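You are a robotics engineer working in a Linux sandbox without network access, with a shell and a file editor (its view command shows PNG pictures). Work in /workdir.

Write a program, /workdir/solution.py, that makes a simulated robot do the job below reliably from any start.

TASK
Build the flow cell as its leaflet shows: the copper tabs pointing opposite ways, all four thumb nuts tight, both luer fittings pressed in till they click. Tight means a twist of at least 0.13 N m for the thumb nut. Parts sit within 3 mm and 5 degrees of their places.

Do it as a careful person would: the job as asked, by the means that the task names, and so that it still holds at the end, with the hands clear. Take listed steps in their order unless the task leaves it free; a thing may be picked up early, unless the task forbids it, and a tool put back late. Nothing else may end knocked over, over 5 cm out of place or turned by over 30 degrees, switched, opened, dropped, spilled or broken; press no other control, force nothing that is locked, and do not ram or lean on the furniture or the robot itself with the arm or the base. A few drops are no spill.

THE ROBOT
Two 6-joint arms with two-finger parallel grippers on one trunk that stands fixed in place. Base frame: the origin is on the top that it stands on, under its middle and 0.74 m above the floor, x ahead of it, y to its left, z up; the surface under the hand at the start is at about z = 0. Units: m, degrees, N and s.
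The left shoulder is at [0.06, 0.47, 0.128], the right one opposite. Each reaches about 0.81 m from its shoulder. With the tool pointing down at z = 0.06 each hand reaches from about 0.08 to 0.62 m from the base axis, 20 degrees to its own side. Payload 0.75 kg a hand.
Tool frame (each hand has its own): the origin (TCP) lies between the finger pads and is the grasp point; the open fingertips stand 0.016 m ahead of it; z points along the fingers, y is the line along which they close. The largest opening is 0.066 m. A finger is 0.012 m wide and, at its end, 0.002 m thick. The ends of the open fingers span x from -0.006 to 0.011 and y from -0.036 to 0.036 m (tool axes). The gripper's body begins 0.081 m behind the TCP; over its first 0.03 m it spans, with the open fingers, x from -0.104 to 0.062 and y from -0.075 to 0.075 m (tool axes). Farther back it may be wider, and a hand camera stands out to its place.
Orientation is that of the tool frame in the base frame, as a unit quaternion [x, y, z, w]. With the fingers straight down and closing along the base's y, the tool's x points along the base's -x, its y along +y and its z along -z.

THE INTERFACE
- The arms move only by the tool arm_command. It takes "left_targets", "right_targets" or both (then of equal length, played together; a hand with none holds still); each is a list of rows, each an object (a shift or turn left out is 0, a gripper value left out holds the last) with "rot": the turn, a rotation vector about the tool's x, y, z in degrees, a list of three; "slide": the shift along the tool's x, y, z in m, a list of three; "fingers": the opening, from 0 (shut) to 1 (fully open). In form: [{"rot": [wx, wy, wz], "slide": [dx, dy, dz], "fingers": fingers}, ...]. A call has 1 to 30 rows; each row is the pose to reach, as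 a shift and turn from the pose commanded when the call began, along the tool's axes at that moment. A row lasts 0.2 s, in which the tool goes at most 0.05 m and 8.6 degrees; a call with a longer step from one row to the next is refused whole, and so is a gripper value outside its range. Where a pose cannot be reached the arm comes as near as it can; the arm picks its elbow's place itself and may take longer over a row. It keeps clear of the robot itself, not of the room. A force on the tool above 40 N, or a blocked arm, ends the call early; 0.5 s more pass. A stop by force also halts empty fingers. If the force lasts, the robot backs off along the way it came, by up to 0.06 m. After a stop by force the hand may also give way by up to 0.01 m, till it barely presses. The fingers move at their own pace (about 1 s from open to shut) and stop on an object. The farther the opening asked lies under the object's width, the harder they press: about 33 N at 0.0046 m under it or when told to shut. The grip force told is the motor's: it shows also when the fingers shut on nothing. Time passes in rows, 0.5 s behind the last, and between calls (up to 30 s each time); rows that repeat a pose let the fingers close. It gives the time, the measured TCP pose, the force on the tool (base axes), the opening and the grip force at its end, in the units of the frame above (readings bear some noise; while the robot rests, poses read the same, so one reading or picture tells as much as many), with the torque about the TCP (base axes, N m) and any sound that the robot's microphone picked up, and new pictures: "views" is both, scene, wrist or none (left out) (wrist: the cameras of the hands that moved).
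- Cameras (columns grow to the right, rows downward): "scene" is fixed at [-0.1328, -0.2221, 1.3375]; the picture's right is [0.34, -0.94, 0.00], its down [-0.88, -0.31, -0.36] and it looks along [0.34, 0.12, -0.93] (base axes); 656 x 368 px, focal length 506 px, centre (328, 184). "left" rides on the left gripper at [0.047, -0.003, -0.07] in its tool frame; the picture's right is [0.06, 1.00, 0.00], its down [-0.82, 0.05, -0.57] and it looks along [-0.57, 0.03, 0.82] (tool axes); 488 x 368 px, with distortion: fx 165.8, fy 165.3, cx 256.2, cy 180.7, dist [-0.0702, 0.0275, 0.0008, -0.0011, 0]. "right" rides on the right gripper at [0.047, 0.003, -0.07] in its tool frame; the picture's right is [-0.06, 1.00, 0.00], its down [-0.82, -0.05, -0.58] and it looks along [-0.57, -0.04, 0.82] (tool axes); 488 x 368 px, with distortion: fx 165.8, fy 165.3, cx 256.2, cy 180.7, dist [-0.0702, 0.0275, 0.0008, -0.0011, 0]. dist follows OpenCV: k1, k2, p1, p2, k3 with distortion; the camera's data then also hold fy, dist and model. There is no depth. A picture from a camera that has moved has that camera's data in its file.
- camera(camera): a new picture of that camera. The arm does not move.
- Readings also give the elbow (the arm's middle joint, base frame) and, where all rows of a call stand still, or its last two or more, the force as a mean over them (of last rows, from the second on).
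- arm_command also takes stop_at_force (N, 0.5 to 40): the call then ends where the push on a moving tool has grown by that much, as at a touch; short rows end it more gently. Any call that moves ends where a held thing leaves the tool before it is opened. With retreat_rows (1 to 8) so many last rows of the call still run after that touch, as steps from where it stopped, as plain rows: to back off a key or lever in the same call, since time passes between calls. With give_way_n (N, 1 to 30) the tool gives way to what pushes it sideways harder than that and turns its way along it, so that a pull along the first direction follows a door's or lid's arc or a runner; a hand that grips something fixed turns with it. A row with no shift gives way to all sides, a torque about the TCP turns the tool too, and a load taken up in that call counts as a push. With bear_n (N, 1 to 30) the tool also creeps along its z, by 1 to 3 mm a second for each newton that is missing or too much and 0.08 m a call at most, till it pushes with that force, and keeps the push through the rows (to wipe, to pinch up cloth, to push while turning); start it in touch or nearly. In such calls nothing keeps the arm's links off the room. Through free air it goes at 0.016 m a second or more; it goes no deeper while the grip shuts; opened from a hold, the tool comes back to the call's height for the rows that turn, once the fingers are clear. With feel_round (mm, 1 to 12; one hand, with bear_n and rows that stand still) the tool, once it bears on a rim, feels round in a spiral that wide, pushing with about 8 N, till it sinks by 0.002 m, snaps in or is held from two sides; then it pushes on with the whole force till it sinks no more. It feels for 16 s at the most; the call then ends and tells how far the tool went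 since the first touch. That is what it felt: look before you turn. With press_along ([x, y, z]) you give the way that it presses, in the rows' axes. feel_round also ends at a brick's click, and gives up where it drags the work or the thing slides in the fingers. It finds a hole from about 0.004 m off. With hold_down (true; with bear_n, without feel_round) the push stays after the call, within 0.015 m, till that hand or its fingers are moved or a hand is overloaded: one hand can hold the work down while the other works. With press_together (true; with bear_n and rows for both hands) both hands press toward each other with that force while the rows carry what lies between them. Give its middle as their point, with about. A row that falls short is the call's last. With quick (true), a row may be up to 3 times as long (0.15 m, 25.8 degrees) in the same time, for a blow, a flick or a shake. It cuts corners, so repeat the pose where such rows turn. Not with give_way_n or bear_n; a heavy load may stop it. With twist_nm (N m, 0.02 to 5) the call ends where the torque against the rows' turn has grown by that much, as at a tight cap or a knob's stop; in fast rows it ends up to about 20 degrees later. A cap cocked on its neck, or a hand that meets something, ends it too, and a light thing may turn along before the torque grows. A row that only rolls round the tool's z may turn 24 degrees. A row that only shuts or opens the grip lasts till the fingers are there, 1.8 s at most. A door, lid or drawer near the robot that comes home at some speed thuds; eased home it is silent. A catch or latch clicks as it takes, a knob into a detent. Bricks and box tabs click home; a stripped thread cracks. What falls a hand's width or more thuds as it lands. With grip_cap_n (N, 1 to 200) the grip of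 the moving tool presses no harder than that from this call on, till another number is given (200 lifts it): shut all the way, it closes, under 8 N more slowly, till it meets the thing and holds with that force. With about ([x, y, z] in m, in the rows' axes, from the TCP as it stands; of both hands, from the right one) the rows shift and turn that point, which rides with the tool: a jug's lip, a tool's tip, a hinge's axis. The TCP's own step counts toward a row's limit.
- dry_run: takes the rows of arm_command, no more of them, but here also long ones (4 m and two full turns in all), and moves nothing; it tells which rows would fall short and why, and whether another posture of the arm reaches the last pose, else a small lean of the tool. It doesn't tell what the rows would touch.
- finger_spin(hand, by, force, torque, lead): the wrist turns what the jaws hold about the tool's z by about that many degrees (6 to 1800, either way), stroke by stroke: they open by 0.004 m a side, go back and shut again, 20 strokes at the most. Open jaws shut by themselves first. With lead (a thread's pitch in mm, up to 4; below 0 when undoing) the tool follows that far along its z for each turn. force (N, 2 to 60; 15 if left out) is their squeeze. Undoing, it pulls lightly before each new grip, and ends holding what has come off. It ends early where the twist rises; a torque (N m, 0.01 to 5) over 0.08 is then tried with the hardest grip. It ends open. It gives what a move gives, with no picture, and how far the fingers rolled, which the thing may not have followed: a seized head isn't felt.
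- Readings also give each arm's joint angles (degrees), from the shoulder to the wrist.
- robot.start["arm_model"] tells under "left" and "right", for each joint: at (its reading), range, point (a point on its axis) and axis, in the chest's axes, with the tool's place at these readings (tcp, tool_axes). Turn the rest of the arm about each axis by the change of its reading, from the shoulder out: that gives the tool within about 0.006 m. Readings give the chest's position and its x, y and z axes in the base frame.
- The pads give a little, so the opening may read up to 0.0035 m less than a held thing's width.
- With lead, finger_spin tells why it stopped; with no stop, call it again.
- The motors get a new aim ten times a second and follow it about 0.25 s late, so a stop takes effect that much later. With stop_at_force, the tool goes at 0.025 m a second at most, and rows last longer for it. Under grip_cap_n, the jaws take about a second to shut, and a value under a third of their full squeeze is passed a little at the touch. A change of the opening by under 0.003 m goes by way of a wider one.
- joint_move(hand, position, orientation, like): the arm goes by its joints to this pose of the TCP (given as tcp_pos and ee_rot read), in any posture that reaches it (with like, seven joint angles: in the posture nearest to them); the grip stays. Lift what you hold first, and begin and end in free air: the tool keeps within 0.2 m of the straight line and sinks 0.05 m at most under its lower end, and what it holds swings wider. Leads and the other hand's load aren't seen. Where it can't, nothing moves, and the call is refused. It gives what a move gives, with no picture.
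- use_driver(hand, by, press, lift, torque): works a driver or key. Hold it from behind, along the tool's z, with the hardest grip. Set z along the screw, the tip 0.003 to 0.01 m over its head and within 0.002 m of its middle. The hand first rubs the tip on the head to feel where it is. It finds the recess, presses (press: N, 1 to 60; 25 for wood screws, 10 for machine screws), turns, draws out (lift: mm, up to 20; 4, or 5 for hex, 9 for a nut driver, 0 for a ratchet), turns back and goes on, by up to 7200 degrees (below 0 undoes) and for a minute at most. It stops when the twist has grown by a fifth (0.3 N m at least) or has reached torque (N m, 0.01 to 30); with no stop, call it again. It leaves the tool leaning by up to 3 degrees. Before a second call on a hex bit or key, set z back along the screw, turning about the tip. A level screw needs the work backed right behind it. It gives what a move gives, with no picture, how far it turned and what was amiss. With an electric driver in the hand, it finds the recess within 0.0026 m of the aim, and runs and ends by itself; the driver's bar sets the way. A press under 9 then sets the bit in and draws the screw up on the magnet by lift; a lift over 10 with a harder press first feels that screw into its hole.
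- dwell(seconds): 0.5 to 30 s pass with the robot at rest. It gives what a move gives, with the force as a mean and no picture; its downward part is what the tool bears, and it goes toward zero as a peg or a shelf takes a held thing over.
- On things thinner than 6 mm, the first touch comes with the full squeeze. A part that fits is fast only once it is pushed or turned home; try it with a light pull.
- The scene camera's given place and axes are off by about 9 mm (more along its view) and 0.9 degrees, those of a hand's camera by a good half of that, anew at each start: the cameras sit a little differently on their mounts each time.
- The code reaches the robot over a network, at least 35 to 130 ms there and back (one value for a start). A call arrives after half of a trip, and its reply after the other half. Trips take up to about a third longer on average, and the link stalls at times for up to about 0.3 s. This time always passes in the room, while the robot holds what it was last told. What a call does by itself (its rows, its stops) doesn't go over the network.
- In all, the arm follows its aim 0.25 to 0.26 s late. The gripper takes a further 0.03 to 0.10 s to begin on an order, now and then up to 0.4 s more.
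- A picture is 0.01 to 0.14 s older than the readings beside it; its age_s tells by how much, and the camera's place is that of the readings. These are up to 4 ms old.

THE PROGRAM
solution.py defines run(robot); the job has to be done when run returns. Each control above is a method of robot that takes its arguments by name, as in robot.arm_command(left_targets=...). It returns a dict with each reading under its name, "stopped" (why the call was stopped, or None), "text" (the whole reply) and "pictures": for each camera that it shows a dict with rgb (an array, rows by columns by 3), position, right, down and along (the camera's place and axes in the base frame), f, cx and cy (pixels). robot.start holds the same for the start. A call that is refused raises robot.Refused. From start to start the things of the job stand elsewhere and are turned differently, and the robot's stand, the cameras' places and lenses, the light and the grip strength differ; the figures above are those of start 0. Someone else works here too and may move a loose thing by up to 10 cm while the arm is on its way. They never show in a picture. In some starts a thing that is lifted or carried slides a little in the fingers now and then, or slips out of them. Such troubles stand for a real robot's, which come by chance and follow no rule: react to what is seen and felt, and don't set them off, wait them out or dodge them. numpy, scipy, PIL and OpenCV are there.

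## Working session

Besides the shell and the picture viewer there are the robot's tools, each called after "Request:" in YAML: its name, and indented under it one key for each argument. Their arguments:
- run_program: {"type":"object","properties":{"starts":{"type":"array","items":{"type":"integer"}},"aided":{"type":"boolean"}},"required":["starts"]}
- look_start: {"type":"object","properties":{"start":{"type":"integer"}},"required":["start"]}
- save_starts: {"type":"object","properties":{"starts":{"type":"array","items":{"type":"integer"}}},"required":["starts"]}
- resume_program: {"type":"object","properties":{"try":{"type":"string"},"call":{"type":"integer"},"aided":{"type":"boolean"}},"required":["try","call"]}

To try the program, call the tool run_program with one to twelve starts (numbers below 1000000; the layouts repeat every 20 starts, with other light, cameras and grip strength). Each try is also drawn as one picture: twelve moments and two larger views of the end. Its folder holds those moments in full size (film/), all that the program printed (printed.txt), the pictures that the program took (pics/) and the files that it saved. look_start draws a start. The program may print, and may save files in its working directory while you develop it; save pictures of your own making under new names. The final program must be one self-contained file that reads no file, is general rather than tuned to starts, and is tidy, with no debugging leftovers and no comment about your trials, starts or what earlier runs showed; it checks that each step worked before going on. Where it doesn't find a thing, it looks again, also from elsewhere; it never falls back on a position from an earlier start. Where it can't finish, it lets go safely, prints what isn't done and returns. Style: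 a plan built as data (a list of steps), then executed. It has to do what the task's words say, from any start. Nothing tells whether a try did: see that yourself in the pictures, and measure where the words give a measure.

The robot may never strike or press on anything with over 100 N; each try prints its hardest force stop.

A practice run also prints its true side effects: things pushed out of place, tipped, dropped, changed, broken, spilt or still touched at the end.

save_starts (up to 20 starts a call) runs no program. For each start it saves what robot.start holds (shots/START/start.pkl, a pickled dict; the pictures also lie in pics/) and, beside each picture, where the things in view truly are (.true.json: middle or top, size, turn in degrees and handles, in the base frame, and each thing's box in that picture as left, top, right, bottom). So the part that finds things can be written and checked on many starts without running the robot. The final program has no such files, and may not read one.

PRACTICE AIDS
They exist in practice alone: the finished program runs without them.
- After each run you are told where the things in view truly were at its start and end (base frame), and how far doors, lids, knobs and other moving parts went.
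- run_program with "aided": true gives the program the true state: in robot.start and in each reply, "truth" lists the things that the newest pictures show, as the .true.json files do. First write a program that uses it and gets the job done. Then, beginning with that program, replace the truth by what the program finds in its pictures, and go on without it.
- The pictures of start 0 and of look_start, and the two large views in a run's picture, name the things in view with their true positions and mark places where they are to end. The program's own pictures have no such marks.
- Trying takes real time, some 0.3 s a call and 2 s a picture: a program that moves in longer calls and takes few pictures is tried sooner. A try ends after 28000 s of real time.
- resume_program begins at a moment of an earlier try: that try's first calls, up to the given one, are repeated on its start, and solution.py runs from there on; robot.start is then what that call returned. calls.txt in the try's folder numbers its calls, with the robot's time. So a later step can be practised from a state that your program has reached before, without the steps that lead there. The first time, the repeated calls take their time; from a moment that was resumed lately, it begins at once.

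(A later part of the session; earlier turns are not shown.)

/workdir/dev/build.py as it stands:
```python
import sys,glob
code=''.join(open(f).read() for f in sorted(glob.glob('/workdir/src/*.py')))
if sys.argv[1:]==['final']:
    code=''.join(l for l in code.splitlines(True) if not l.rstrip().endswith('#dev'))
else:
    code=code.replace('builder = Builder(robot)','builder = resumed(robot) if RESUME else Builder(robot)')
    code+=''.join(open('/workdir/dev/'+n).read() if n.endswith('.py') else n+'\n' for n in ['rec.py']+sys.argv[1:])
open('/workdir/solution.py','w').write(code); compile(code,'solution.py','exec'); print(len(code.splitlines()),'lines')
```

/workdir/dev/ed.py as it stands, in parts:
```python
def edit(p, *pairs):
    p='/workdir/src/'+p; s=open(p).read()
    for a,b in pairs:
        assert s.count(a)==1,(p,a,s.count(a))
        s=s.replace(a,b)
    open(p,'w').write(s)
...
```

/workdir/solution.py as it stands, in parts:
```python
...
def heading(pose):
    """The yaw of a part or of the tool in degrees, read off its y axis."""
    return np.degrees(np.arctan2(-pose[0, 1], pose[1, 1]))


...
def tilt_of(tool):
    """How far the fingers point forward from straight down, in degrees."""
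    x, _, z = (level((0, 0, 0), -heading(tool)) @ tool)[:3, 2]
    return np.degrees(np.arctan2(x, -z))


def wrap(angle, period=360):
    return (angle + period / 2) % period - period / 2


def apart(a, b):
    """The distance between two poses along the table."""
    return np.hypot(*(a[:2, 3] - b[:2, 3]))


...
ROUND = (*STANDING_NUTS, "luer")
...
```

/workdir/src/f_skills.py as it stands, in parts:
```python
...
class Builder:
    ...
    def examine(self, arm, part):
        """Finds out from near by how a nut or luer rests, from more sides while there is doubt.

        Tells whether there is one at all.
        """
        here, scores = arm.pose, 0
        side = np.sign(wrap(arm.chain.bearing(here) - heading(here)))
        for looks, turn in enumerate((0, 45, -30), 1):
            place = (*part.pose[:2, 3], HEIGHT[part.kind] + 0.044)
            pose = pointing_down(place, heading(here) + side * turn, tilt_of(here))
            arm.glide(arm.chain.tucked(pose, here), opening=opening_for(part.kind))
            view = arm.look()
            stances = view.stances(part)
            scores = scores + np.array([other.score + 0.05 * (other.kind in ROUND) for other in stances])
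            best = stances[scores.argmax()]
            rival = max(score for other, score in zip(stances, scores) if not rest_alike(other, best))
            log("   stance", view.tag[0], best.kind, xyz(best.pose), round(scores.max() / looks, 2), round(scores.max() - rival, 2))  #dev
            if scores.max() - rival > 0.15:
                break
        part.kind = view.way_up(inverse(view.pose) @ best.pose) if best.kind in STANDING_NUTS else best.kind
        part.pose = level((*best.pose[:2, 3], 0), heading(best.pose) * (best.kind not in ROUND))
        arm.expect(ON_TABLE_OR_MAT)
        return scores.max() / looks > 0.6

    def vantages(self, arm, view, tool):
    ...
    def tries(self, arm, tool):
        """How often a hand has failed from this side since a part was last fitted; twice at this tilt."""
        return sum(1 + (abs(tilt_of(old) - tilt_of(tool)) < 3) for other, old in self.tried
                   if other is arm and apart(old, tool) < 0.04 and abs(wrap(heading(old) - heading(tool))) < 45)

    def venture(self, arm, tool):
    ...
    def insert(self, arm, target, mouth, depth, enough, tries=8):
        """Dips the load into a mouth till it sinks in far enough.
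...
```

```bash
cd /workdir; cat src/d_arm.py
```

```text
# ---------------------------------------------------------------- arms

LIVE_JOINTS = [0, 1, 3, 4, 5, 6]
UPPER_ARM, FOREARM, HAND, ELBOW_KINK = 0.306, 0.300, 0.200, np.radians(11.3)
LONGEST_REACH, SIDE_ROOM, PEDESTAL_RADIUS = 0.599, 0.09, 0.1
CROSSBAR = np.array([(x, y, z) for x in (-30, 30) for y in (-75, 75) for z in (-81, -140)]) * MM
FRICTION = np.radians([0.3, 0.55, 0.42, 0.15, 0.1, 0.33])
MISREAD = np.diag(np.radians([0.8, 0.6, 0.8, 2, 2, 3.5]) ** 2)
CARRY_HEIGHT = 0.135
LOOSELY = spread_of((8, 8, 0.7), (0.3, 0.3, 4))
ON_TABLE_OR_MAT = spread_of((8, 8, 2.5), (0.3, 0.3, 6))
NUDGED = spread_of((2, 2, 0.2), (0.1, 0.1, 1))
SLIPPING = spread_of((3, 1, 3), (2, 6, 1))
ROCKING = hinged(spread_of((0.4, 0.25, 0.4), (3, 1.5, 0.4)), 5.5 * MM)


class Chain:
    """The kinematics of one arm."""

    def __init__(self, model, chest):
        self.rest = np.radians(model["at"])[LIVE_JOINTS]
        self.limits = np.radians(model["range"])[LIVE_JOINTS]
        self.points = np.array(model["point"])[LIVE_JOINTS] + chest
        self.axes = unit(np.array(model["axis"])[LIVE_JOINTS])
        axes = Rotation.from_matrix(np.array(model["tool_axes"]).T).as_matrix()
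        self.tool = frame(model["tcp"] + chest, axes)
        self.shoulder, self.side_room = self.points[1], SIDE_ROOM

    def forward(self, joints):
        """The tool's pose and its Jacobian."""
        pose, axes, points = np.eye(4), [], []
        for axis, point, angle in zip(self.axes, self.points, joints - self.rest):
            axes.append(pose[:3, :3] @ axis)
            points.append(apply(pose, point))
            turn = cv2.Rodrigues(axis * angle)[0]
            pose = pose @ frame(point - turn @ point, turn)
        pose = pose @ self.tool
        return pose, np.vstack([np.cross(axes, pose[:3, 3] - points).T, np.transpose(axes)])

    def solve(self, pose, joints=None):
        """The joint angles for a pose, starting from the given ones."""
        joints = self.guess(pose) if joints is None else joints
        for _ in range(15):
            here, jacobian = self.forward(joints)
            turn = Rotation.from_matrix(pose[:3, :3] @ here[:3, :3].T).as_rotvec()
            miss = np.r_[pose[:3, 3] - here[:3, 3], turn]
            if np.abs(miss).max() < 1e-5:
                break
            step = np.linalg.solve(jacobian.T @ jacobian + 1e-6 * np.eye(6), jacobian.T @ miss)
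            joints = joints + step / max(1.0, np.abs(step).max() / 0.4)
        return joints

    def wrist(self, pose):
        """From the shoulder to the wrist."""
        return pose[:3, 3] - HAND * pose[:3, 2] - self.shoulder

    def bearing(self, pose):
        x, y, _ = self.wrist(pose)
        return np.degrees(np.arctan2(y, x))

    def guess(self, pose):
        wrist = self.wrist(pose)
        span = np.clip(np.linalg.norm(wrist), 0.1, LONGEST_REACH)
        spread = np.arccos(span / (UPPER_ARM + FOREARM))
        slope = np.arctan2(np.hypot(*wrist[:2]), wrist[2])
        sense, bearing = self.axes[0, 2], self.bearing(pose)
        return np.array([sense * np.radians(bearing), slope - spread - ELBOW_KINK,
                         2 * spread + ELBOW_KINK, 0, np.pi - slope - spread,
                         sense * np.radians(wrap(bearing - heading(pose)))])

    def overhang(self, pose):
        """How far the wrist or the upper arm stands out to the robot's side, where a wall may be."""
        wrist = self.wrist(pose)[:2] * np.sign(self.shoulder[1])
        return max(wrist[1] + 0.03, UPPER_ARM * np.sin(self.guess(pose)[1]) * unit(wrist)[1])

    def leeway(self, pose):
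        """How far the crossbar of the hand keeps from the arm's own pedestal."""
        ends = apply(pose, CROSSBAR) - self.shoulder
        ends[:, 2] = np.maximum(ends[:, 2], 0)
        return np.linalg.norm(ends, axis=1).min() - PEDESTAL_RADIUS

    def reckon_with(self, part):
        """Takes it that there is room for the wrist over a part that has been seen."""
        outward = (part.pose[1, 3] - self.shoulder[1]) * np.sign(self.shoulder[1])
        self.side_room = max(self.side_room, outward + 0.06)

    def tucked(self, pose, *needed):
        """The pose, shifted inward till the arm has room, or stands out no more than at a needed pose."""
        room = max([self.side_room, *map(self.overhang, needed)])
        while self.overhang(pose) > room:
            pose = frame((0, -2 * MM * np.sign(self.shoulder[1]), 0)) @ pose
        return pose

    def within_reach(self, pose):
        """The pose, shifted along the table to where the arm can work."""
        wrist = self.wrist(pose)
        farthest = np.sqrt(max(LONGEST_REACH ** 2 - wrist[2] ** 2, 0.04))
        radius = np.hypot(*wrist[:2])
        shift = (np.clip(radius, 0.14, farthest) - radius) * unit(wrist[:2])
        return frame((*shift, 0)) @ pose

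    def strain(self, pose):
        """Zero for a comfortable pose, one and more at the ends of reach or of a joint's range."""
        stretch = (np.linalg.norm(self.wrist(pose)) - 0.55) / (LONGEST_REACH - 0.55)
        if stretch >= 1:
            return stretch
        joints = self.solve(pose)
        room = np.minimum(joints - self.limits[:, 0], self.limits[:, 1] - joints).min()
        return max(0.0, stretch, (25 - np.degrees(room)) / 15, (30 - np.degrees(joints[4])) / 15,
                   (0.19 - np.hypot(*self.wrist(pose)[:2])) / 0.05, (0.03 - self.leeway(pose)) / 0.02,
                   (self.overhang(pose) - self.side_room + 0.03) / 0.06)


class Arm:
    """One arm and its camera.

    The motors read the joints wrongly by steady offsets and the camera sits off its stated
    place. Both errors are learnt from what the camera sees (a Kalman filter), so that all
    poses given to and taken from this class are true ones.
    """

    def __init__(self, robot, side):
        self.robot, self.side = robot, side
        start = robot.start
        self.chain = Chain(start["arm_model"][side], np.array(start["chest position"]))
        self.offsets, self.sag, self.sense = np.zeros(6), np.zeros(6), np.zeros(6)
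        self.sounds, self.idle, self.adrift = "", 0.0, False
        self.take(start)
        self.aim = self.read
        self.mount = inverse(self.read) @ View(start["pictures"][side]).pose
        self.doubt = np.zeros((18, 18))
        self.doubt[:6, :6] = MISREAD
        self.doubt[6:12, 6:12] = spread_of(5, 0.4)
        self.seen_from = self.joints
        self.load = self.hold = None

    # ---- state

    def take(self, reply):
        side = self.side
        turn = Rotation.from_quat(reply[side + "_ee_rot"]).as_matrix()
        self.read = frame(reply[side + "_tcp_pos"], turn)
        self.joints = self.chain.solve(self.read, np.radians(reply[side + "_joint angles"])[LIVE_JOINTS])
        self.opening, self.push = reply[side + "_grip_width"], reply[side + "_wrist_force"][2]
        self.torque = -np.dot(reply[side + "_torque"], turn[:, 2])
        self.sounds += reply.get("heard") or ""
        self.reply = reply

    @property
    def pose(self):
        return self.chain.forward(self.joints + self.offsets)[0]

    def upright(self, place, rolled=0.0):
        """The pose that points straight down at a place, with the wrist rolled by so much."""
        return pointing_down(place, self.chain.bearing(pointing_down(place)) - rolled)

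    def joints_for(self, pose, near=None):
        near = self.joints if near is None else near
        return self.chain.solve(pose, near + self.offsets) - self.offsets

    def aim_for(self, joints, sense):
        """The command under which joints that move the given ways get to these angles."""
        return self.chain.forward(joints + self.sag + sense * FRICTION)[0]

    # ---- motion

    def send(self, aims, opening=None, **options):
        """Plays commanded poses, a row each; tells whether they ran to their end."""
        self.sense = np.zeros(6)
        for first in range(0, len(aims), 20):
            rows = []
            for aim in aims[first:first + 20]:
                step = untwist(inverse(self.aim) @ aim)
                rows.append({"slide": step[:3].tolist(), "rot": np.degrees(step[3:]).tolist()})
                if opening is not None:
                    rows[-1]["fingers"] = float(np.clip(opening / FULL_OPENING, 0, 1))
            self.take(self.robot.arm_command(**{self.side + "_targets": rows}, **options))
            self.aim = self.read if self.reply["stopped"] else aim
            if not self.reply["stopped"] and "out of reach" in self.reply["text"]:
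                self.guess_aim()
            if self.load and self.opening < width_of(self.load.kind) - 6 * MM:
                part, self.load = self.load, None
                log("   DROP", part.kind, "from", xyz(part.pose), "at", xyz(self.pose), self.reply.get("heard"), self.reply["stopped"])  #dev
                raise Dropped(f"the {part.kind} slipped out of the fingers")
            if self.reply["stopped"]:
                return False
        return True

    def guess_aim(self):
        """After rows that fell short, the robot aims at about where the tool has got to."""
        guess, self.adrift = self.aim_for(self.joints, 0), True
        if np.linalg.norm(guess[:3, 3] - self.aim[:3, 3]) > 5 * MM:
            self.aim = guess

    def follow(self, poses, opening=None, free=True, **options):
        """Goes through true poses, leading each joint by its friction."""
        path = [self.joints]
        for pose in poses:
            path.append(self.joints_for(self.chain.within_reach(pose), path[-1]))
        sense, aims = self.sense, [self.aim]
        for before, joints in zip(path, path[1:]):
            moving = np.abs(path[-1] - path[0]) + np.abs(joints - before) > np.radians(0.15)
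            sense = np.where(moving & (joints != before), np.sign(joints - before), sense)
            aims += in_rows(aims[-1], self.aim_for(joints, sense))
        done = self.send(aims[1:] + aims[-1:], opening, **options)
        if done:
            self.sense = sense
            if free:
                gain = 0.5 * (np.abs(path[-1] - path[max(len(path) - 4, 0)]) > np.radians(1))
                self.sag = np.clip(self.sag + gain * (path[-1] - self.joints), -0.03, 0.03)
        return done

    def glide(self, goal, step=0.02, **options):
        """A straight move."""
        here = self.pose
        way = untwist(inverse(here) @ goal)
        count = int(max(np.linalg.norm(way[:3]) / step, np.linalg.norm(way[3:]) / 0.12)) + 1
        shares = np.arange(1, count + 1) / count
        return self.follow([between(here, goal, share) for share in shares], **options)

    def jump(self, joints):
        """Moves by the joints; after that, the robot's aim is known exactly."""
        goal, self.adrift = self.chain.forward(joints)[0], False
        self.take(self.robot.joint_move(hand=self.side, position=goal[:3, 3].tolist(),
                                        orientation=Rotation.from_matrix(goal[:3, :3]).as_quat().tolist(),
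                                        like=np.insert(np.degrees(joints), 2, 0).tolist()))
        self.aim, self.sense = self.read if self.reply["stopped"] else goal, np.zeros(6)

    def bend_elbow(self):
        """Draws the hand in by the joints, since a straight elbow may fold the wrong way along a line."""
        inward = -0.05 * unit(self.chain.wrist(self.read)[:2])
        self.jump(self.chain.solve(frame((*inward, 0)) @ self.read))

    def travel(self, goal, opening=None):
        """Goes up to carrying height, across and down, turning the way the wrist allows."""
        if self.joints[2] < ELBOW_KINK + np.radians(7):
            self.bend_elbow()
        chain, here = self.chain, self.pose
        goal = chain.within_reach(goal)
        height = max(CARRY_HEIGHT, min(here[2, 3], goal[2, 3]))
        first, last = (raised(end, max(height - end[2, 3], 0)) for end in (here, goal))
        yaws = [chain.bearing(end) + wrap(heading(end) - chain.bearing(end)) for end in (first, last)]
        leans = [level((0, 0, 0), -yaw) @ frame(rotation=end[:3, :3])
                 for yaw, end in zip(yaws, (first, last))]
        turn = abs(yaws[1] - yaws[0]) + abs(lean(first) - lean(last))
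        count = int(max(np.linalg.norm(last[:3, 3] - first[:3, 3]) / 0.035, turn / 7)) + 1
        poses = climb(here, first)
        for share in np.arange(1, count + 1) / count:
            place = first[:3, 3] + share * (last[:3, 3] - first[:3, 3])
            poses.append(level(place, yaws[0] + share * (yaws[1] - yaws[0])) @ between(*leans, share))
        poses += poses[-1:] + climb(last, goal)
        arrived = self.follow([chain.tucked(pose, here, first, last, goal) for pose in poses], opening)
        if arrived and self.adrift:
            self.jump(self.joints + self.sag)
        return arrived

    def run_up(self, goal, beyond=0.0):
        """Draws back upward and eases down to a pose, so that all joints slide as they arrive.

        With beyond, it then goes on straight down by so much.
        """
        joints = self.joints_for(goal)
        rise = self.joints_for(raised(goal, 0.01), joints) - joints
        side = np.where(np.abs(rise) > np.radians(0.25), np.sign(rise), -self.sense + (self.sense == 0))
        back = rise + side * np.maximum(np.radians(0.6) - np.abs(rise), 0)
        path = [joints + share * back for share in (0.85, 0.7, 0.55, 0.4, 0.27, 0.15, 0.06, 0)]
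        depths = np.linspace(0, beyond, int(beyond / 0.0015) + 2)[1:]
        path += [joints - rise * depth / 0.01 for depth in depths]
        aims = [self.aim]
        for step, sense in [(joints + back, side)] * 2 + [(step, -side) for step in path]:
            aims += in_rows(aims[-1], self.aim_for(step, sense))
        done = self.send(aims[1:])
        self.sense = -side * done
        return joints

    def settle(self, goal, tolerance=0.7 * MM, tries=5):
        """Comes to rest at a pose, trying over again till it is close enough.

        The joints stick, so they cannot creep there; but a run-up ends much the same each time.
        """
        for attempt in range(tries):
            joints = self.run_up(goal)
            if self.reply["stopped"]:
                return False
            self.idle, miss = self.push, self.pose[:3, 3] - goal[:3, 3]
            gain = 0.9 if np.linalg.norm(miss) > 2.5 * MM else max(0.7 / (1 + attempt / 2), 0.35)
            self.sag = np.clip(self.sag + gain * (joints - self.joints), -0.03, 0.03)
            log("   settle", attempt, miss * 1000, round(wrap(heading(self.pose) - heading(goal)), 1))  #dev
            if np.hypot(*miss[:2]) < tolerance and abs(miss[2]) < 2 * MM:
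                return True
        return False

    def sink(self, height, push):
        """Goes on down to a height, or till the tool bears harder by push than when it settled."""
        left = self.pose[2, 3] - height + 6 * MM
        while self.push < self.idle + push and left > 0 and self.pose[2, 3] > height + 1.5 * MM:
            way, sense = min(self.pose[2, 3] - height, 4 * MM), self.sense
            if not self.send([raised(self.aim, -way * share) for share in (0.33, 0.66, 1, 1)]):
                return
            self.sense, left = sense, left - way

    def fingers(self, opening):
        sense = self.sense
        self.send([self.aim], opening)
        self.sense = sense

    @property
    def rolled(self):
        """The last joint's angle in degrees, counted round the tool's z."""
        return np.degrees(self.joints[5]) * np.sign(self.chain.axes[5] @ self.chain.tool[:3, 2])

    def roll(self, by, step=23, **options):
        """Turns the tool round its z."""
        count = int(np.ceil(abs(by) / step))
        return self.send([self.aim @ level((0, 0, 0), by * (i + 1) / count) for i in range(count)], **options)

    def wring(self):
        """Turns the tool on a little, and tells the torque that it takes."""
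        self.roll(6, 2)
        return self.torque

    # ---- sight

    def look(self):
        """A picture from the hand, with the fingers and the load marked as being in the way."""
        view = photograph(self.robot, self.side)
        view.pose = self.pose @ self.mount
        for outline in finger_outlines(self.opening):
            view.block_out(apply(inverse(self.mount), outline))
        if self.load:
            self.study_load(view)
        self.drift()
        return view

    def study_load(self, view):
        """Measures how the load sits in the fingers, and marks it as being in the way."""
        shape, pose = self.load.outline, inverse(self.mount) @ self.hold
        if self.load.kind in PLATES:
            fit = view.fit(pose, shape, spread_of(1, 3))
        elif self.load.kind == "felt":
            fit = view.fit(pose, shape, ROCKING, (3, 2, 1.5, 1.5))
        else:
            fit = view.fit(pose, shape, spread_of(0.25, 0.3), (2, 1.5, 1.5))
        if fit.support < 0.75:
            wide = view.grope(pose, shape, 9 * ROCKING if self.load.kind == "felt" else SLIPPING)
            log("   grope", round(fit.support, 2), round(wide.support, 2))  #dev
            fit = wide if wide.support > fit.support + 0.1 else fit
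        log("   load", round(fit.support, 2), round(fit.shown, 2), show(inverse(self.hold) @ self.mount @ fit.pose))  #dev
        if fit.support > 0.55:
            self.hold = self.mount @ fit.pose
        view.cover(self.pose @ self.hold, self.load.boxes())

    def find_mount(self, views):
        """Learns where the camera sits from the fingers in its pictures: (view, opening) pairs."""
        line = np.arange(-21, 21.1, 1.5) * MM
        shifts = np.stack(np.meshgrid(line, line, line), -1).reshape(-1, 3)
        scores = sum(view.silhouette(inverse(self.mount), finger_edges(opening)[::2], shifts)
                     for view, opening in views)
        for _ in range(8):
            shift = shifts[scores.argmax()]
            scores[np.linalg.norm(shifts - shift, axis=1) < 3 * MM] = -np.inf
            tool, spread, support = inverse(self.mount @ frame(shift)), spread_of(3, 0.3), 1.0
            for view, opening in views:
                fit = view.fit(tool, lambda eye: finger_edges(opening), spread)
                tool, spread = fit.pose, np.linalg.inv(np.linalg.inv(spread) + fit.information)
                support = min(support, fit.support)
            log("   mount", _, round(support, 2))  #dev
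            if support > 0.75:
                self.mount = inverse(tool)
                self.doubt[6:12, 6:12] = spread_of(0.4, 0.3)
                return True
        return False

    def expect(self, spread):
        """Begins to watch another part, whose pose is known with the covariance spread."""
        self.doubt[12:, :] = self.doubt[:, 12:] = 0
        self.doubt[12:, 12:] = spread

    def waver(self):
        """Trusts what was learnt less, as the watched part didn't show where it should."""
        self.doubt[:6, :6] += MISREAD / 2
        self.doubt[12:, 12:] += 4 * NUDGED

    def sensitivity(self, pose):
        """How a part's pose before the camera changes with each quantity that is learnt."""
        tool, jacobian = self.chain.forward(self.joints + self.offsets)
        camera = tool @ self.mount
        axes = np.c_[jacobian[3:], np.zeros((3, 3)), camera[:3, :3]]
        shifts = np.c_[jacobian[:3], camera[:3, :3], np.zeros((3, 3))]
        pivots = np.array([tool[:3, 3]] * 6 + [camera[:3, 3]] * 6)
        shifts = shifts + np.cross(axes.T, pose[:3, 3] - pivots).T
        back = pose[:3, :3].T
        return np.c_[-np.vstack([back @ shifts, back @ axes]), np.eye(6)]

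    def drift(self):
        """Lets the offsets grow less certain with the way that the joints have gone."""
        way = np.abs(self.joints - self.seen_from)
        way = np.minimum(way + 0.2 * way.sum(), 1.0)
        self.doubt[:6, :6] += np.diag((np.radians(0.02) + 0.003 * way) ** 2)
        self.seen_from = self.joints

    def behold(self, view, part, pose, least=0.7):
        """Searches a picture for the watched part round a pose; tells whether it shows plainly.

        The less of it is in sight, the better that has to fit.
        """
        slope = self.sensitivity(pose)
        fit = view.grope(inverse(view.pose) @ pose, part.edges, slope @ self.doubt @ slope.T)
        if fit.support < max(least, 1.2 - 0.8 * fit.shown):
            log("   NOT SEEN", part.kind, round(fit.support, 2), round(fit.shown, 2))  #dev
            return False
        self.learn(view, part, pose, fit)
        if part.kind == "copper" and view.tab_is_opposite(fit.pose):
            part.pose = part.pose @ level((0, 0, 0), 180)
            self.expect(LOOSELY)
            log("   TAB FLIPPED")  #dev
        return True

    def glimpse(self, view, part):
        """Learns what it can from the little that may show of a part, which may have been nudged.

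        Tells whether the picture leaves it credible that the part is there.
        """
        slope = self.sensitivity(part.pose)
        for _ in range(2):
            fit = view.grope(inverse(view.pose) @ part.pose, part.edges, slope @ self.doubt @ slope.T, 700)
            if fit.support > 0.75 or fit.shown < 0.1:
                break
            self.doubt[12:, 12:] += NUDGED
        if fit.support > 0.65:
            self.learn(view, part, part.pose, fit)
        if fit.support <= 0.65: log("   NOT SEEN glimpse", part.kind, round(fit.support, 2), round(fit.shown, 2))  #dev
        return fit.support > 0.55 or fit.shown < 0.1

    def learn(self, view, part, pose, fit):
        """Updates the calibration and the watched part's pose from a fit that began at pose."""
        slope = self.sensitivity(pose)
        spread = slope @ self.doubt @ slope.T
        gain = self.doubt @ slope.T @ np.linalg.inv(spread)
        change = gain @ untwist(inverse(pose) @ view.pose @ fit.pose)
        left = np.linalg.inv(np.linalg.inv(spread) + fit.information)
        self.doubt = self.doubt - gain @ (spread - left) @ gain.T
        self.offsets = self.offsets + change[:6]
        log("   learn", part.kind, round(fit.support, 2), round(fit.shown, 2), "innov", show(inverse(pose) @ view.pose @ fit.pose), "offs", np.degrees(self.offsets), "sd", np.sqrt(np.diag(left))[:3] * 1e3)  #dev
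        self.mount = self.mount @ twist(change[6:12])
        view.pose = self.pose @ self.mount
        part.pose = view.pose @ fit.pose
        log("      ->", xyz(part.pose))  #dev


def in_rows(start, goal):
    """Splits a commanded step into rows that are short enough."""
    way = untwist(inverse(start) @ goal)
    count = int(max(np.linalg.norm(way[:3]) / 0.047, np.degrees(np.linalg.norm(way[3:])) / 8.2)) + 1
    return [between(start, goal, (i + 1) / count) for i in range(count)]


def climb(start, goal):
    count = int(np.ceil(abs(goal[2, 3] - start[2, 3]) / 0.025))
    return [between(start, goal, (i + 1) / count) for i in range(count)]
```

```bash
cd /workdir; grep -H "stance" runs/03[3-9]*/trace.txt | grep -v "stance [0-9]* nut\|stance [0-9]* luer\|upturned" | awk '{print $1, $4, $5, $(NF-1), $NF}' | head -60; echo; grep -h "stance" runs/039*/trace.txt | awk '{print $3, $(NF-1)}' | sort | awk '{k=$1; v[k]=v[k] " " $2} END{for(k in v) print k, v[k]}'
```

```text
runs/033_start302/trace.txt: leaning nut 0.52 0.02
runs/033_start304/trace.txt: lying nut 0.92 0.23
runs/033_start304/trace.txt: lying nut 0.98 0.19
runs/033_start317/trace.txt: leaning nut 0.57 0.02
runs/033_start317/trace.txt: leaning nut 0.29 0.02
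runs/039_start1001/trace.txt: leaning nut 0.58 0.0
runs/039_start1001/trace.txt: leaning nut 0.29 0.0
runs/039_start1001/trace.txt: leaning nut 0.36 0.03
runs/039_start1001/trace.txt: leaning nut 0.53 0.01
runs/039_start1001/trace.txt: lying nut 0.34 0.08
runs/039_start1003/trace.txt: lying luer 0.96 0.32
runs/039_start1003/trace.txt: lying luer 0.96 0.24
runs/039_start1003/trace.txt: lying luer 0.97 0.47
runs/039_start1008/trace.txt: lying nut 0.84 0.21
runs/039_start1008/trace.txt: lying nut 0.99 0.17

luer  0.79 0.81 0.82 0.86 0.88 0.88 0.88 0.88 0.89 0.89 0.9 0.9 0.9 0.91 0.92 0.94 0.96 0.96 0.97 0.97 0.99
nut  0.55 0.62 0.68 0.79 1.0 1.0 1.01 1.01 1.01 1.01 1.01 1.02 1.02 1.02 1.02 1.02 1.02 1.02 1.02 1.02 1.02 1.02 1.02 1.03 1.03 1.03 1.03 1.03 1.03 1.03 1.03 1.03 1.03 1.03 1.03 1.04 1.04 1.04 1.04 1.04 1.04 1.04 1.05 1.05 1.05 1.05 1.05 1.05 1.05
lying  0.34 0.84 0.96 0.96 0.97 0.99
leaning  0.29 0.36 0.53 0.58
```

```bash
cd /workdir; cat > tmp/e1.py <<'EOF'
import sys; sys.path.insert(0,'dev')
from ed import edit
edit('f_skills.py',
("""            if scores.max() - rival > 0.15:
                break
""","""            credible = scores.max() / looks > (0.55 if best.kind in ROUND else 0.7)
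            if credible and scores.max() - rival > 0.15:
                break
"""),
("        return scores.max() / looks > 0.6\n","        return credible\n"))
EOF
cat dev/ed.py; python3 tmp/e1.py; python3 dev/build.py final; python3 dev/lint.py; awk 'length>110{print FILENAME": "FNR": "length}' solution.py; wc solution.py
```

```text
def edit(p, *pairs):
    p='/workdir/src/'+p; s=open(p).read()
    for a,b in pairs:
        assert s.count(a)==1,(p,a,s.count(a))
        s=s.replace(a,b)
    open(p,'w').write(s)
def swap(p, start, end, new):
    p='/workdir/src/'+p; s=open(p).read(); assert s.count(start)==1,(start,s.count(start)); a=s.index(start); b=s.index(end,a+1) if end else len(s)
    open(p,'w').write(s[:a]+new+s[b:])
2061 lines
undefined self top
2061 lines; >100: 70 >110: 1
1500 112 if other is arm and apart(old, tool) < 0.04 and abs(wrap(heading(old) 
solution.py: 1500: 112
 2061 12105 97622 solution.py
```

```bash
cd /workdir; cat > tmp/e1.py <<'EOF'
import sys; sys.path.insert(0,'dev')
from ed import edit
edit('f_skills.py',
("""        return sum(1 + (abs(tilt_of(old) - tilt_of(tool)) < 3) for other, old in self.tried
                   if other is arm and apart(old, tool) < 0.04 and abs(wrap(heading(old) - heading(tool))) < 45)
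""","""        near = [old for other, old in self.tried if other is arm and apart(old, tool) < 0.04]
        return sum(1 + (abs(tilt_of(old) - tilt_of(tool)) < 3)
                   for old in near if abs(wrap(heading(old) - heading(tool))) < 45)
"""))
EOF
python3 tmp/e1.py; python3 dev/build.py final; python3 dev/lint.py; grep -n "log(\|#dev\|near_truth\|\.tag\|robot\.n\b\|Recorder\|open(" solution.py; rm -rf tmp/src_v9; cp -r src tmp/src_v9; cp solution.py tmp/final_v9.py; python3 -c "import solution; print(len(solution.PLAN))"; cat src/b_shapes.py | head -150
```

```text
2062 lines
undefined self top
2062 lines; >100: 69 >110: 0
612:        light = np.log(self.lookup(self.image, pixels, cv2.INTER_CUBIC).mean(2) + 20)
622:        light = cv2.GaussianBlur(np.log(self.image.max(2) + 30), (0, 0), 1.2)
632:        logs = np.minimum(np.log(self.image + 4) - self.cast, np.log(255 + 4) - self.cast.max())
754:    logs = np.log(np.asarray(robot.start["pictures"][camera]["rgb"])[::4, ::4, :3] + 4.0)
43

# ---------------------------------------------------------------- the parts' shapes

PLATE = np.array([45, 29]) * MM
WINDOW = np.array([22, 14]) * MM
FELT = np.array([21.1, 13.2]) * MM
SLAB = np.array([62, 46]) * MM
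SLAB_TOP, FLOOR_TOP, ROD_TOP = 12 * MM, 24 * MM, 82 * MM
RODS = np.array([(36, 21), (-36, -21), (36, -21), (-36, 21)]) * MM
PORTS = np.array([(13, 0), (-13, 0)]) * MM
REST_HEIGHT = 15 * MM
NUT_RADIUS = 10.2 * MM
LUER_RADIUS, LUER_STEM, LUER_SHOULDER = 6.2 * MM, 8 * MM, 23 * MM
HEIGHT = {"copper": 2 * MM, "graphite": 5 * MM, "gasket": 1.8 * MM, "frame": 8 * MM,
          "membrane": 1.5 * MM, "end plate": 10 * MM, "felt": 7 * MM, "nut": 16 * MM,
          "luer": 30 * MM, "lying luer": 2 * LUER_RADIUS, "leaning nut": 21 * MM,
          "lying nut": 2 * NUT_RADIUS, "upturned nut": 16 * MM}
PLATES = ("copper", "graphite", "gasket", "frame", "membrane", "end plate")
FLAT = (*PLATES, "felt")
STANDING_NUTS = ("nut", "upturned nut")
ROUND = (*STANDING_NUTS, "luer")
TWO_ENDED = ("copper", "leaning nut", "lying nut")
HUES = {"luer": -24, "gasket": 9, "copper": 38, "nut": 72, "membrane": 73}
DARKNESS = {"graphite": -0.4, "felt": -0.4, "cell": -0.75}
SHINY = ("copper", "nut")

# Nuts and luers as cylinders (radius, bottom, top), and the angles at which they rest when toppled.
PROFILES = {"nut": np.array([(6.2, 0, 5), (10.2, 5, 16)]) * MM,
            "luer": np.array([(2, 0.6, 8), (6.2, 8, 22.6), (2.1, 22.6, 30)]) * MM}
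TOPPLED = {"lying luer": 90, "leaning nut": 50, "lying nut": 90, "upturned nut": 180}


def name_of(kind):
    """What a part is, however it lies."""
    return kind.split()[-1] if kind in TOPPLED else kind


def width_of(kind):
    """How wide a part is between the fingers."""
    return 2 * {"nut": NUT_RADIUS, "luer": LUER_RADIUS, "felt": FELT[1]}.get(name_of(kind), PLATE[1])


def symmetry_of(kind):
    """By how many degrees a part has to be turned to look the same again."""
    return 1 if kind in ROUND else 360 if kind in TWO_ENDED else 180


def tipped(kind, angle=None):
    """The pose of a nut or luer that rests with its widest part over the origin, tipped toward minus x."""
    profile, angle = PROFILES[name_of(kind)], TOPPLED[kind] if angle is None else angle
    pose = twist([0, 0, 0, 0, -np.radians(angle), 0]) @ frame((0, 0, -profile[1, 1:].mean()))
    corners = [(-radius, 0, z) for radius, *ends in profile for z in ends]
    return raised(pose, -apply(pose, corners)[:, 2].min())


def segment(a, b, count, weight=1.0):
    """Edge samples along a line: rows of point, tangent, weight and polarity.

    The polarity is 1 where the picture must be darker on the left-hand side, else 0.
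    """
    a, b = np.array(a, float), np.array(b, float)
    share = (np.arange(count)[:, None] + 0.5) / count
    return np.c_[a + share * (b - a), np.tile((*unit(b - a), weight, 0), (count, 1))]


def circle(middle, z, radius, count, weight=1.0):
    angle = np.arange(count) * 2 * np.pi / count
    c, s = np.cos(angle), np.sin(angle)
    return np.c_[middle[0] + radius * c, middle[1] + radius * s, np.full(count, z),
                 -s, c, 0 * c, np.full(count, weight), 0 * c]


def weighted(edges, factor):
    return edges * (1, 1, 1, 1, 1, 1, factor, 1)


def placed(pose, edges):
    return np.c_[apply(pose, edges[:, :3]), edges[:, 3:6] @ pose[:3, :3].T, edges[:, 6:]]


def dark_inside(edges):
    return np.c_[edges[:, :7], np.ones(len(edges))]


def rectangle(half, z, weight=1.0, x=0.0):
    corners = np.array([(1, -1), (1, 1), (-1, 1), (-1, -1), (1, -1)]) * half + (x, 0)
    sides = []
    for a, b in zip(corners, corners[1:]):
        trim = 2.5 * MM * unit(b - a)
        count = int(np.linalg.norm(b - a) / (3 * MM))
        sides.append(segment((*(a + trim), z), (*(b - trim), z), count, weight))
    return np.vstack(sides)


def block(half, bottom, top, eye, aloft=False):
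    """The edges of a block that show from the eye; a wall seen edge-on blurs its rim.

    The foot of a wall is lost in its shadow, unless the block is aloft.
    """
    rim = rectangle(half, top)
    sight = eye - rim[:, :3]
    facing = sight[:, 0] * rim[:, 4] - sight[:, 1] * rim[:, 3]
    wall = (top - bottom) * facing / (sight ** 2).sum(1)
    if aloft:
        rim[wall > 0, 2] = bottom
        return rim
    rim[(wall > 0.003) & (wall < 0.018), 6] = 0.15
    return np.vstack([rim, rectangle(half, bottom, 0.2)[wall >= 0.018]])


def barrel(middle, radius, bottom, top, eye, count, weight=1.0):
    """The two outlines of an upright cylinder's wall."""
    sight = eye[:2] - middle
    near = min(radius / (np.linalg.norm(sight) + 1e-9), 1.0)
    toward = unit(sight)
    across = np.array([-toward[1], toward[0]]) * np.sqrt(1 - near ** 2)
    feet = [middle + radius * (near * toward + side * across) for side in (1, -1)]
    weight *= np.linalg.norm(sight) > max(1.5 * radius, 0.2 * abs(eye[2] - top))
    return np.vstack([segment((*foot, bottom), (*foot, top), count, weight) for foot in feet])


def near_arc(radius, z, eye, count, weight=1.0):
    """The part of a cylinder's rim that lies toward the eye."""
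    rim = circle((0, 0), z, radius, count, weight)
    sight = unit(eye - rim[:, :3])
    return rim[(sight[:, :2] * rim[:, :2]).sum(1) > 0.15 * radius]


def top_face(kind):
    """The edges on the upper side of a part."""
    z = HEIGHT[kind]
    if kind == "nut":
        return np.vstack([circle((0, 0), z, NUT_RADIUS, 36), circle((0, 0), z, 2.6 * MM, 14)])
    if kind == "luer":
        return circle((0, 0), LUER_SHOULDER, LUER_RADIUS, 24)
    if kind in TOPPLED:
        return toppled_edges(kind, np.array([0, 0, 1.0]))
    if kind == "felt":
        return rectangle(FELT, z)
    return np.vstack([rectangle(PLATE, z), markings(kind)])


def markings(kind):
    """The holes, the window and the tab of a plate."""
    z = HEIGHT[kind]
    edges = [circle(rod, z, 3 * MM, 12) for rod in RODS]
    if kind in ("gasket", "frame"):
        edges.append(rectangle(WINDOW, z))
    elif kind != "membrane":
        edges += [circle(port, z, 1.9 * MM, 8) for port in PORTS]
```

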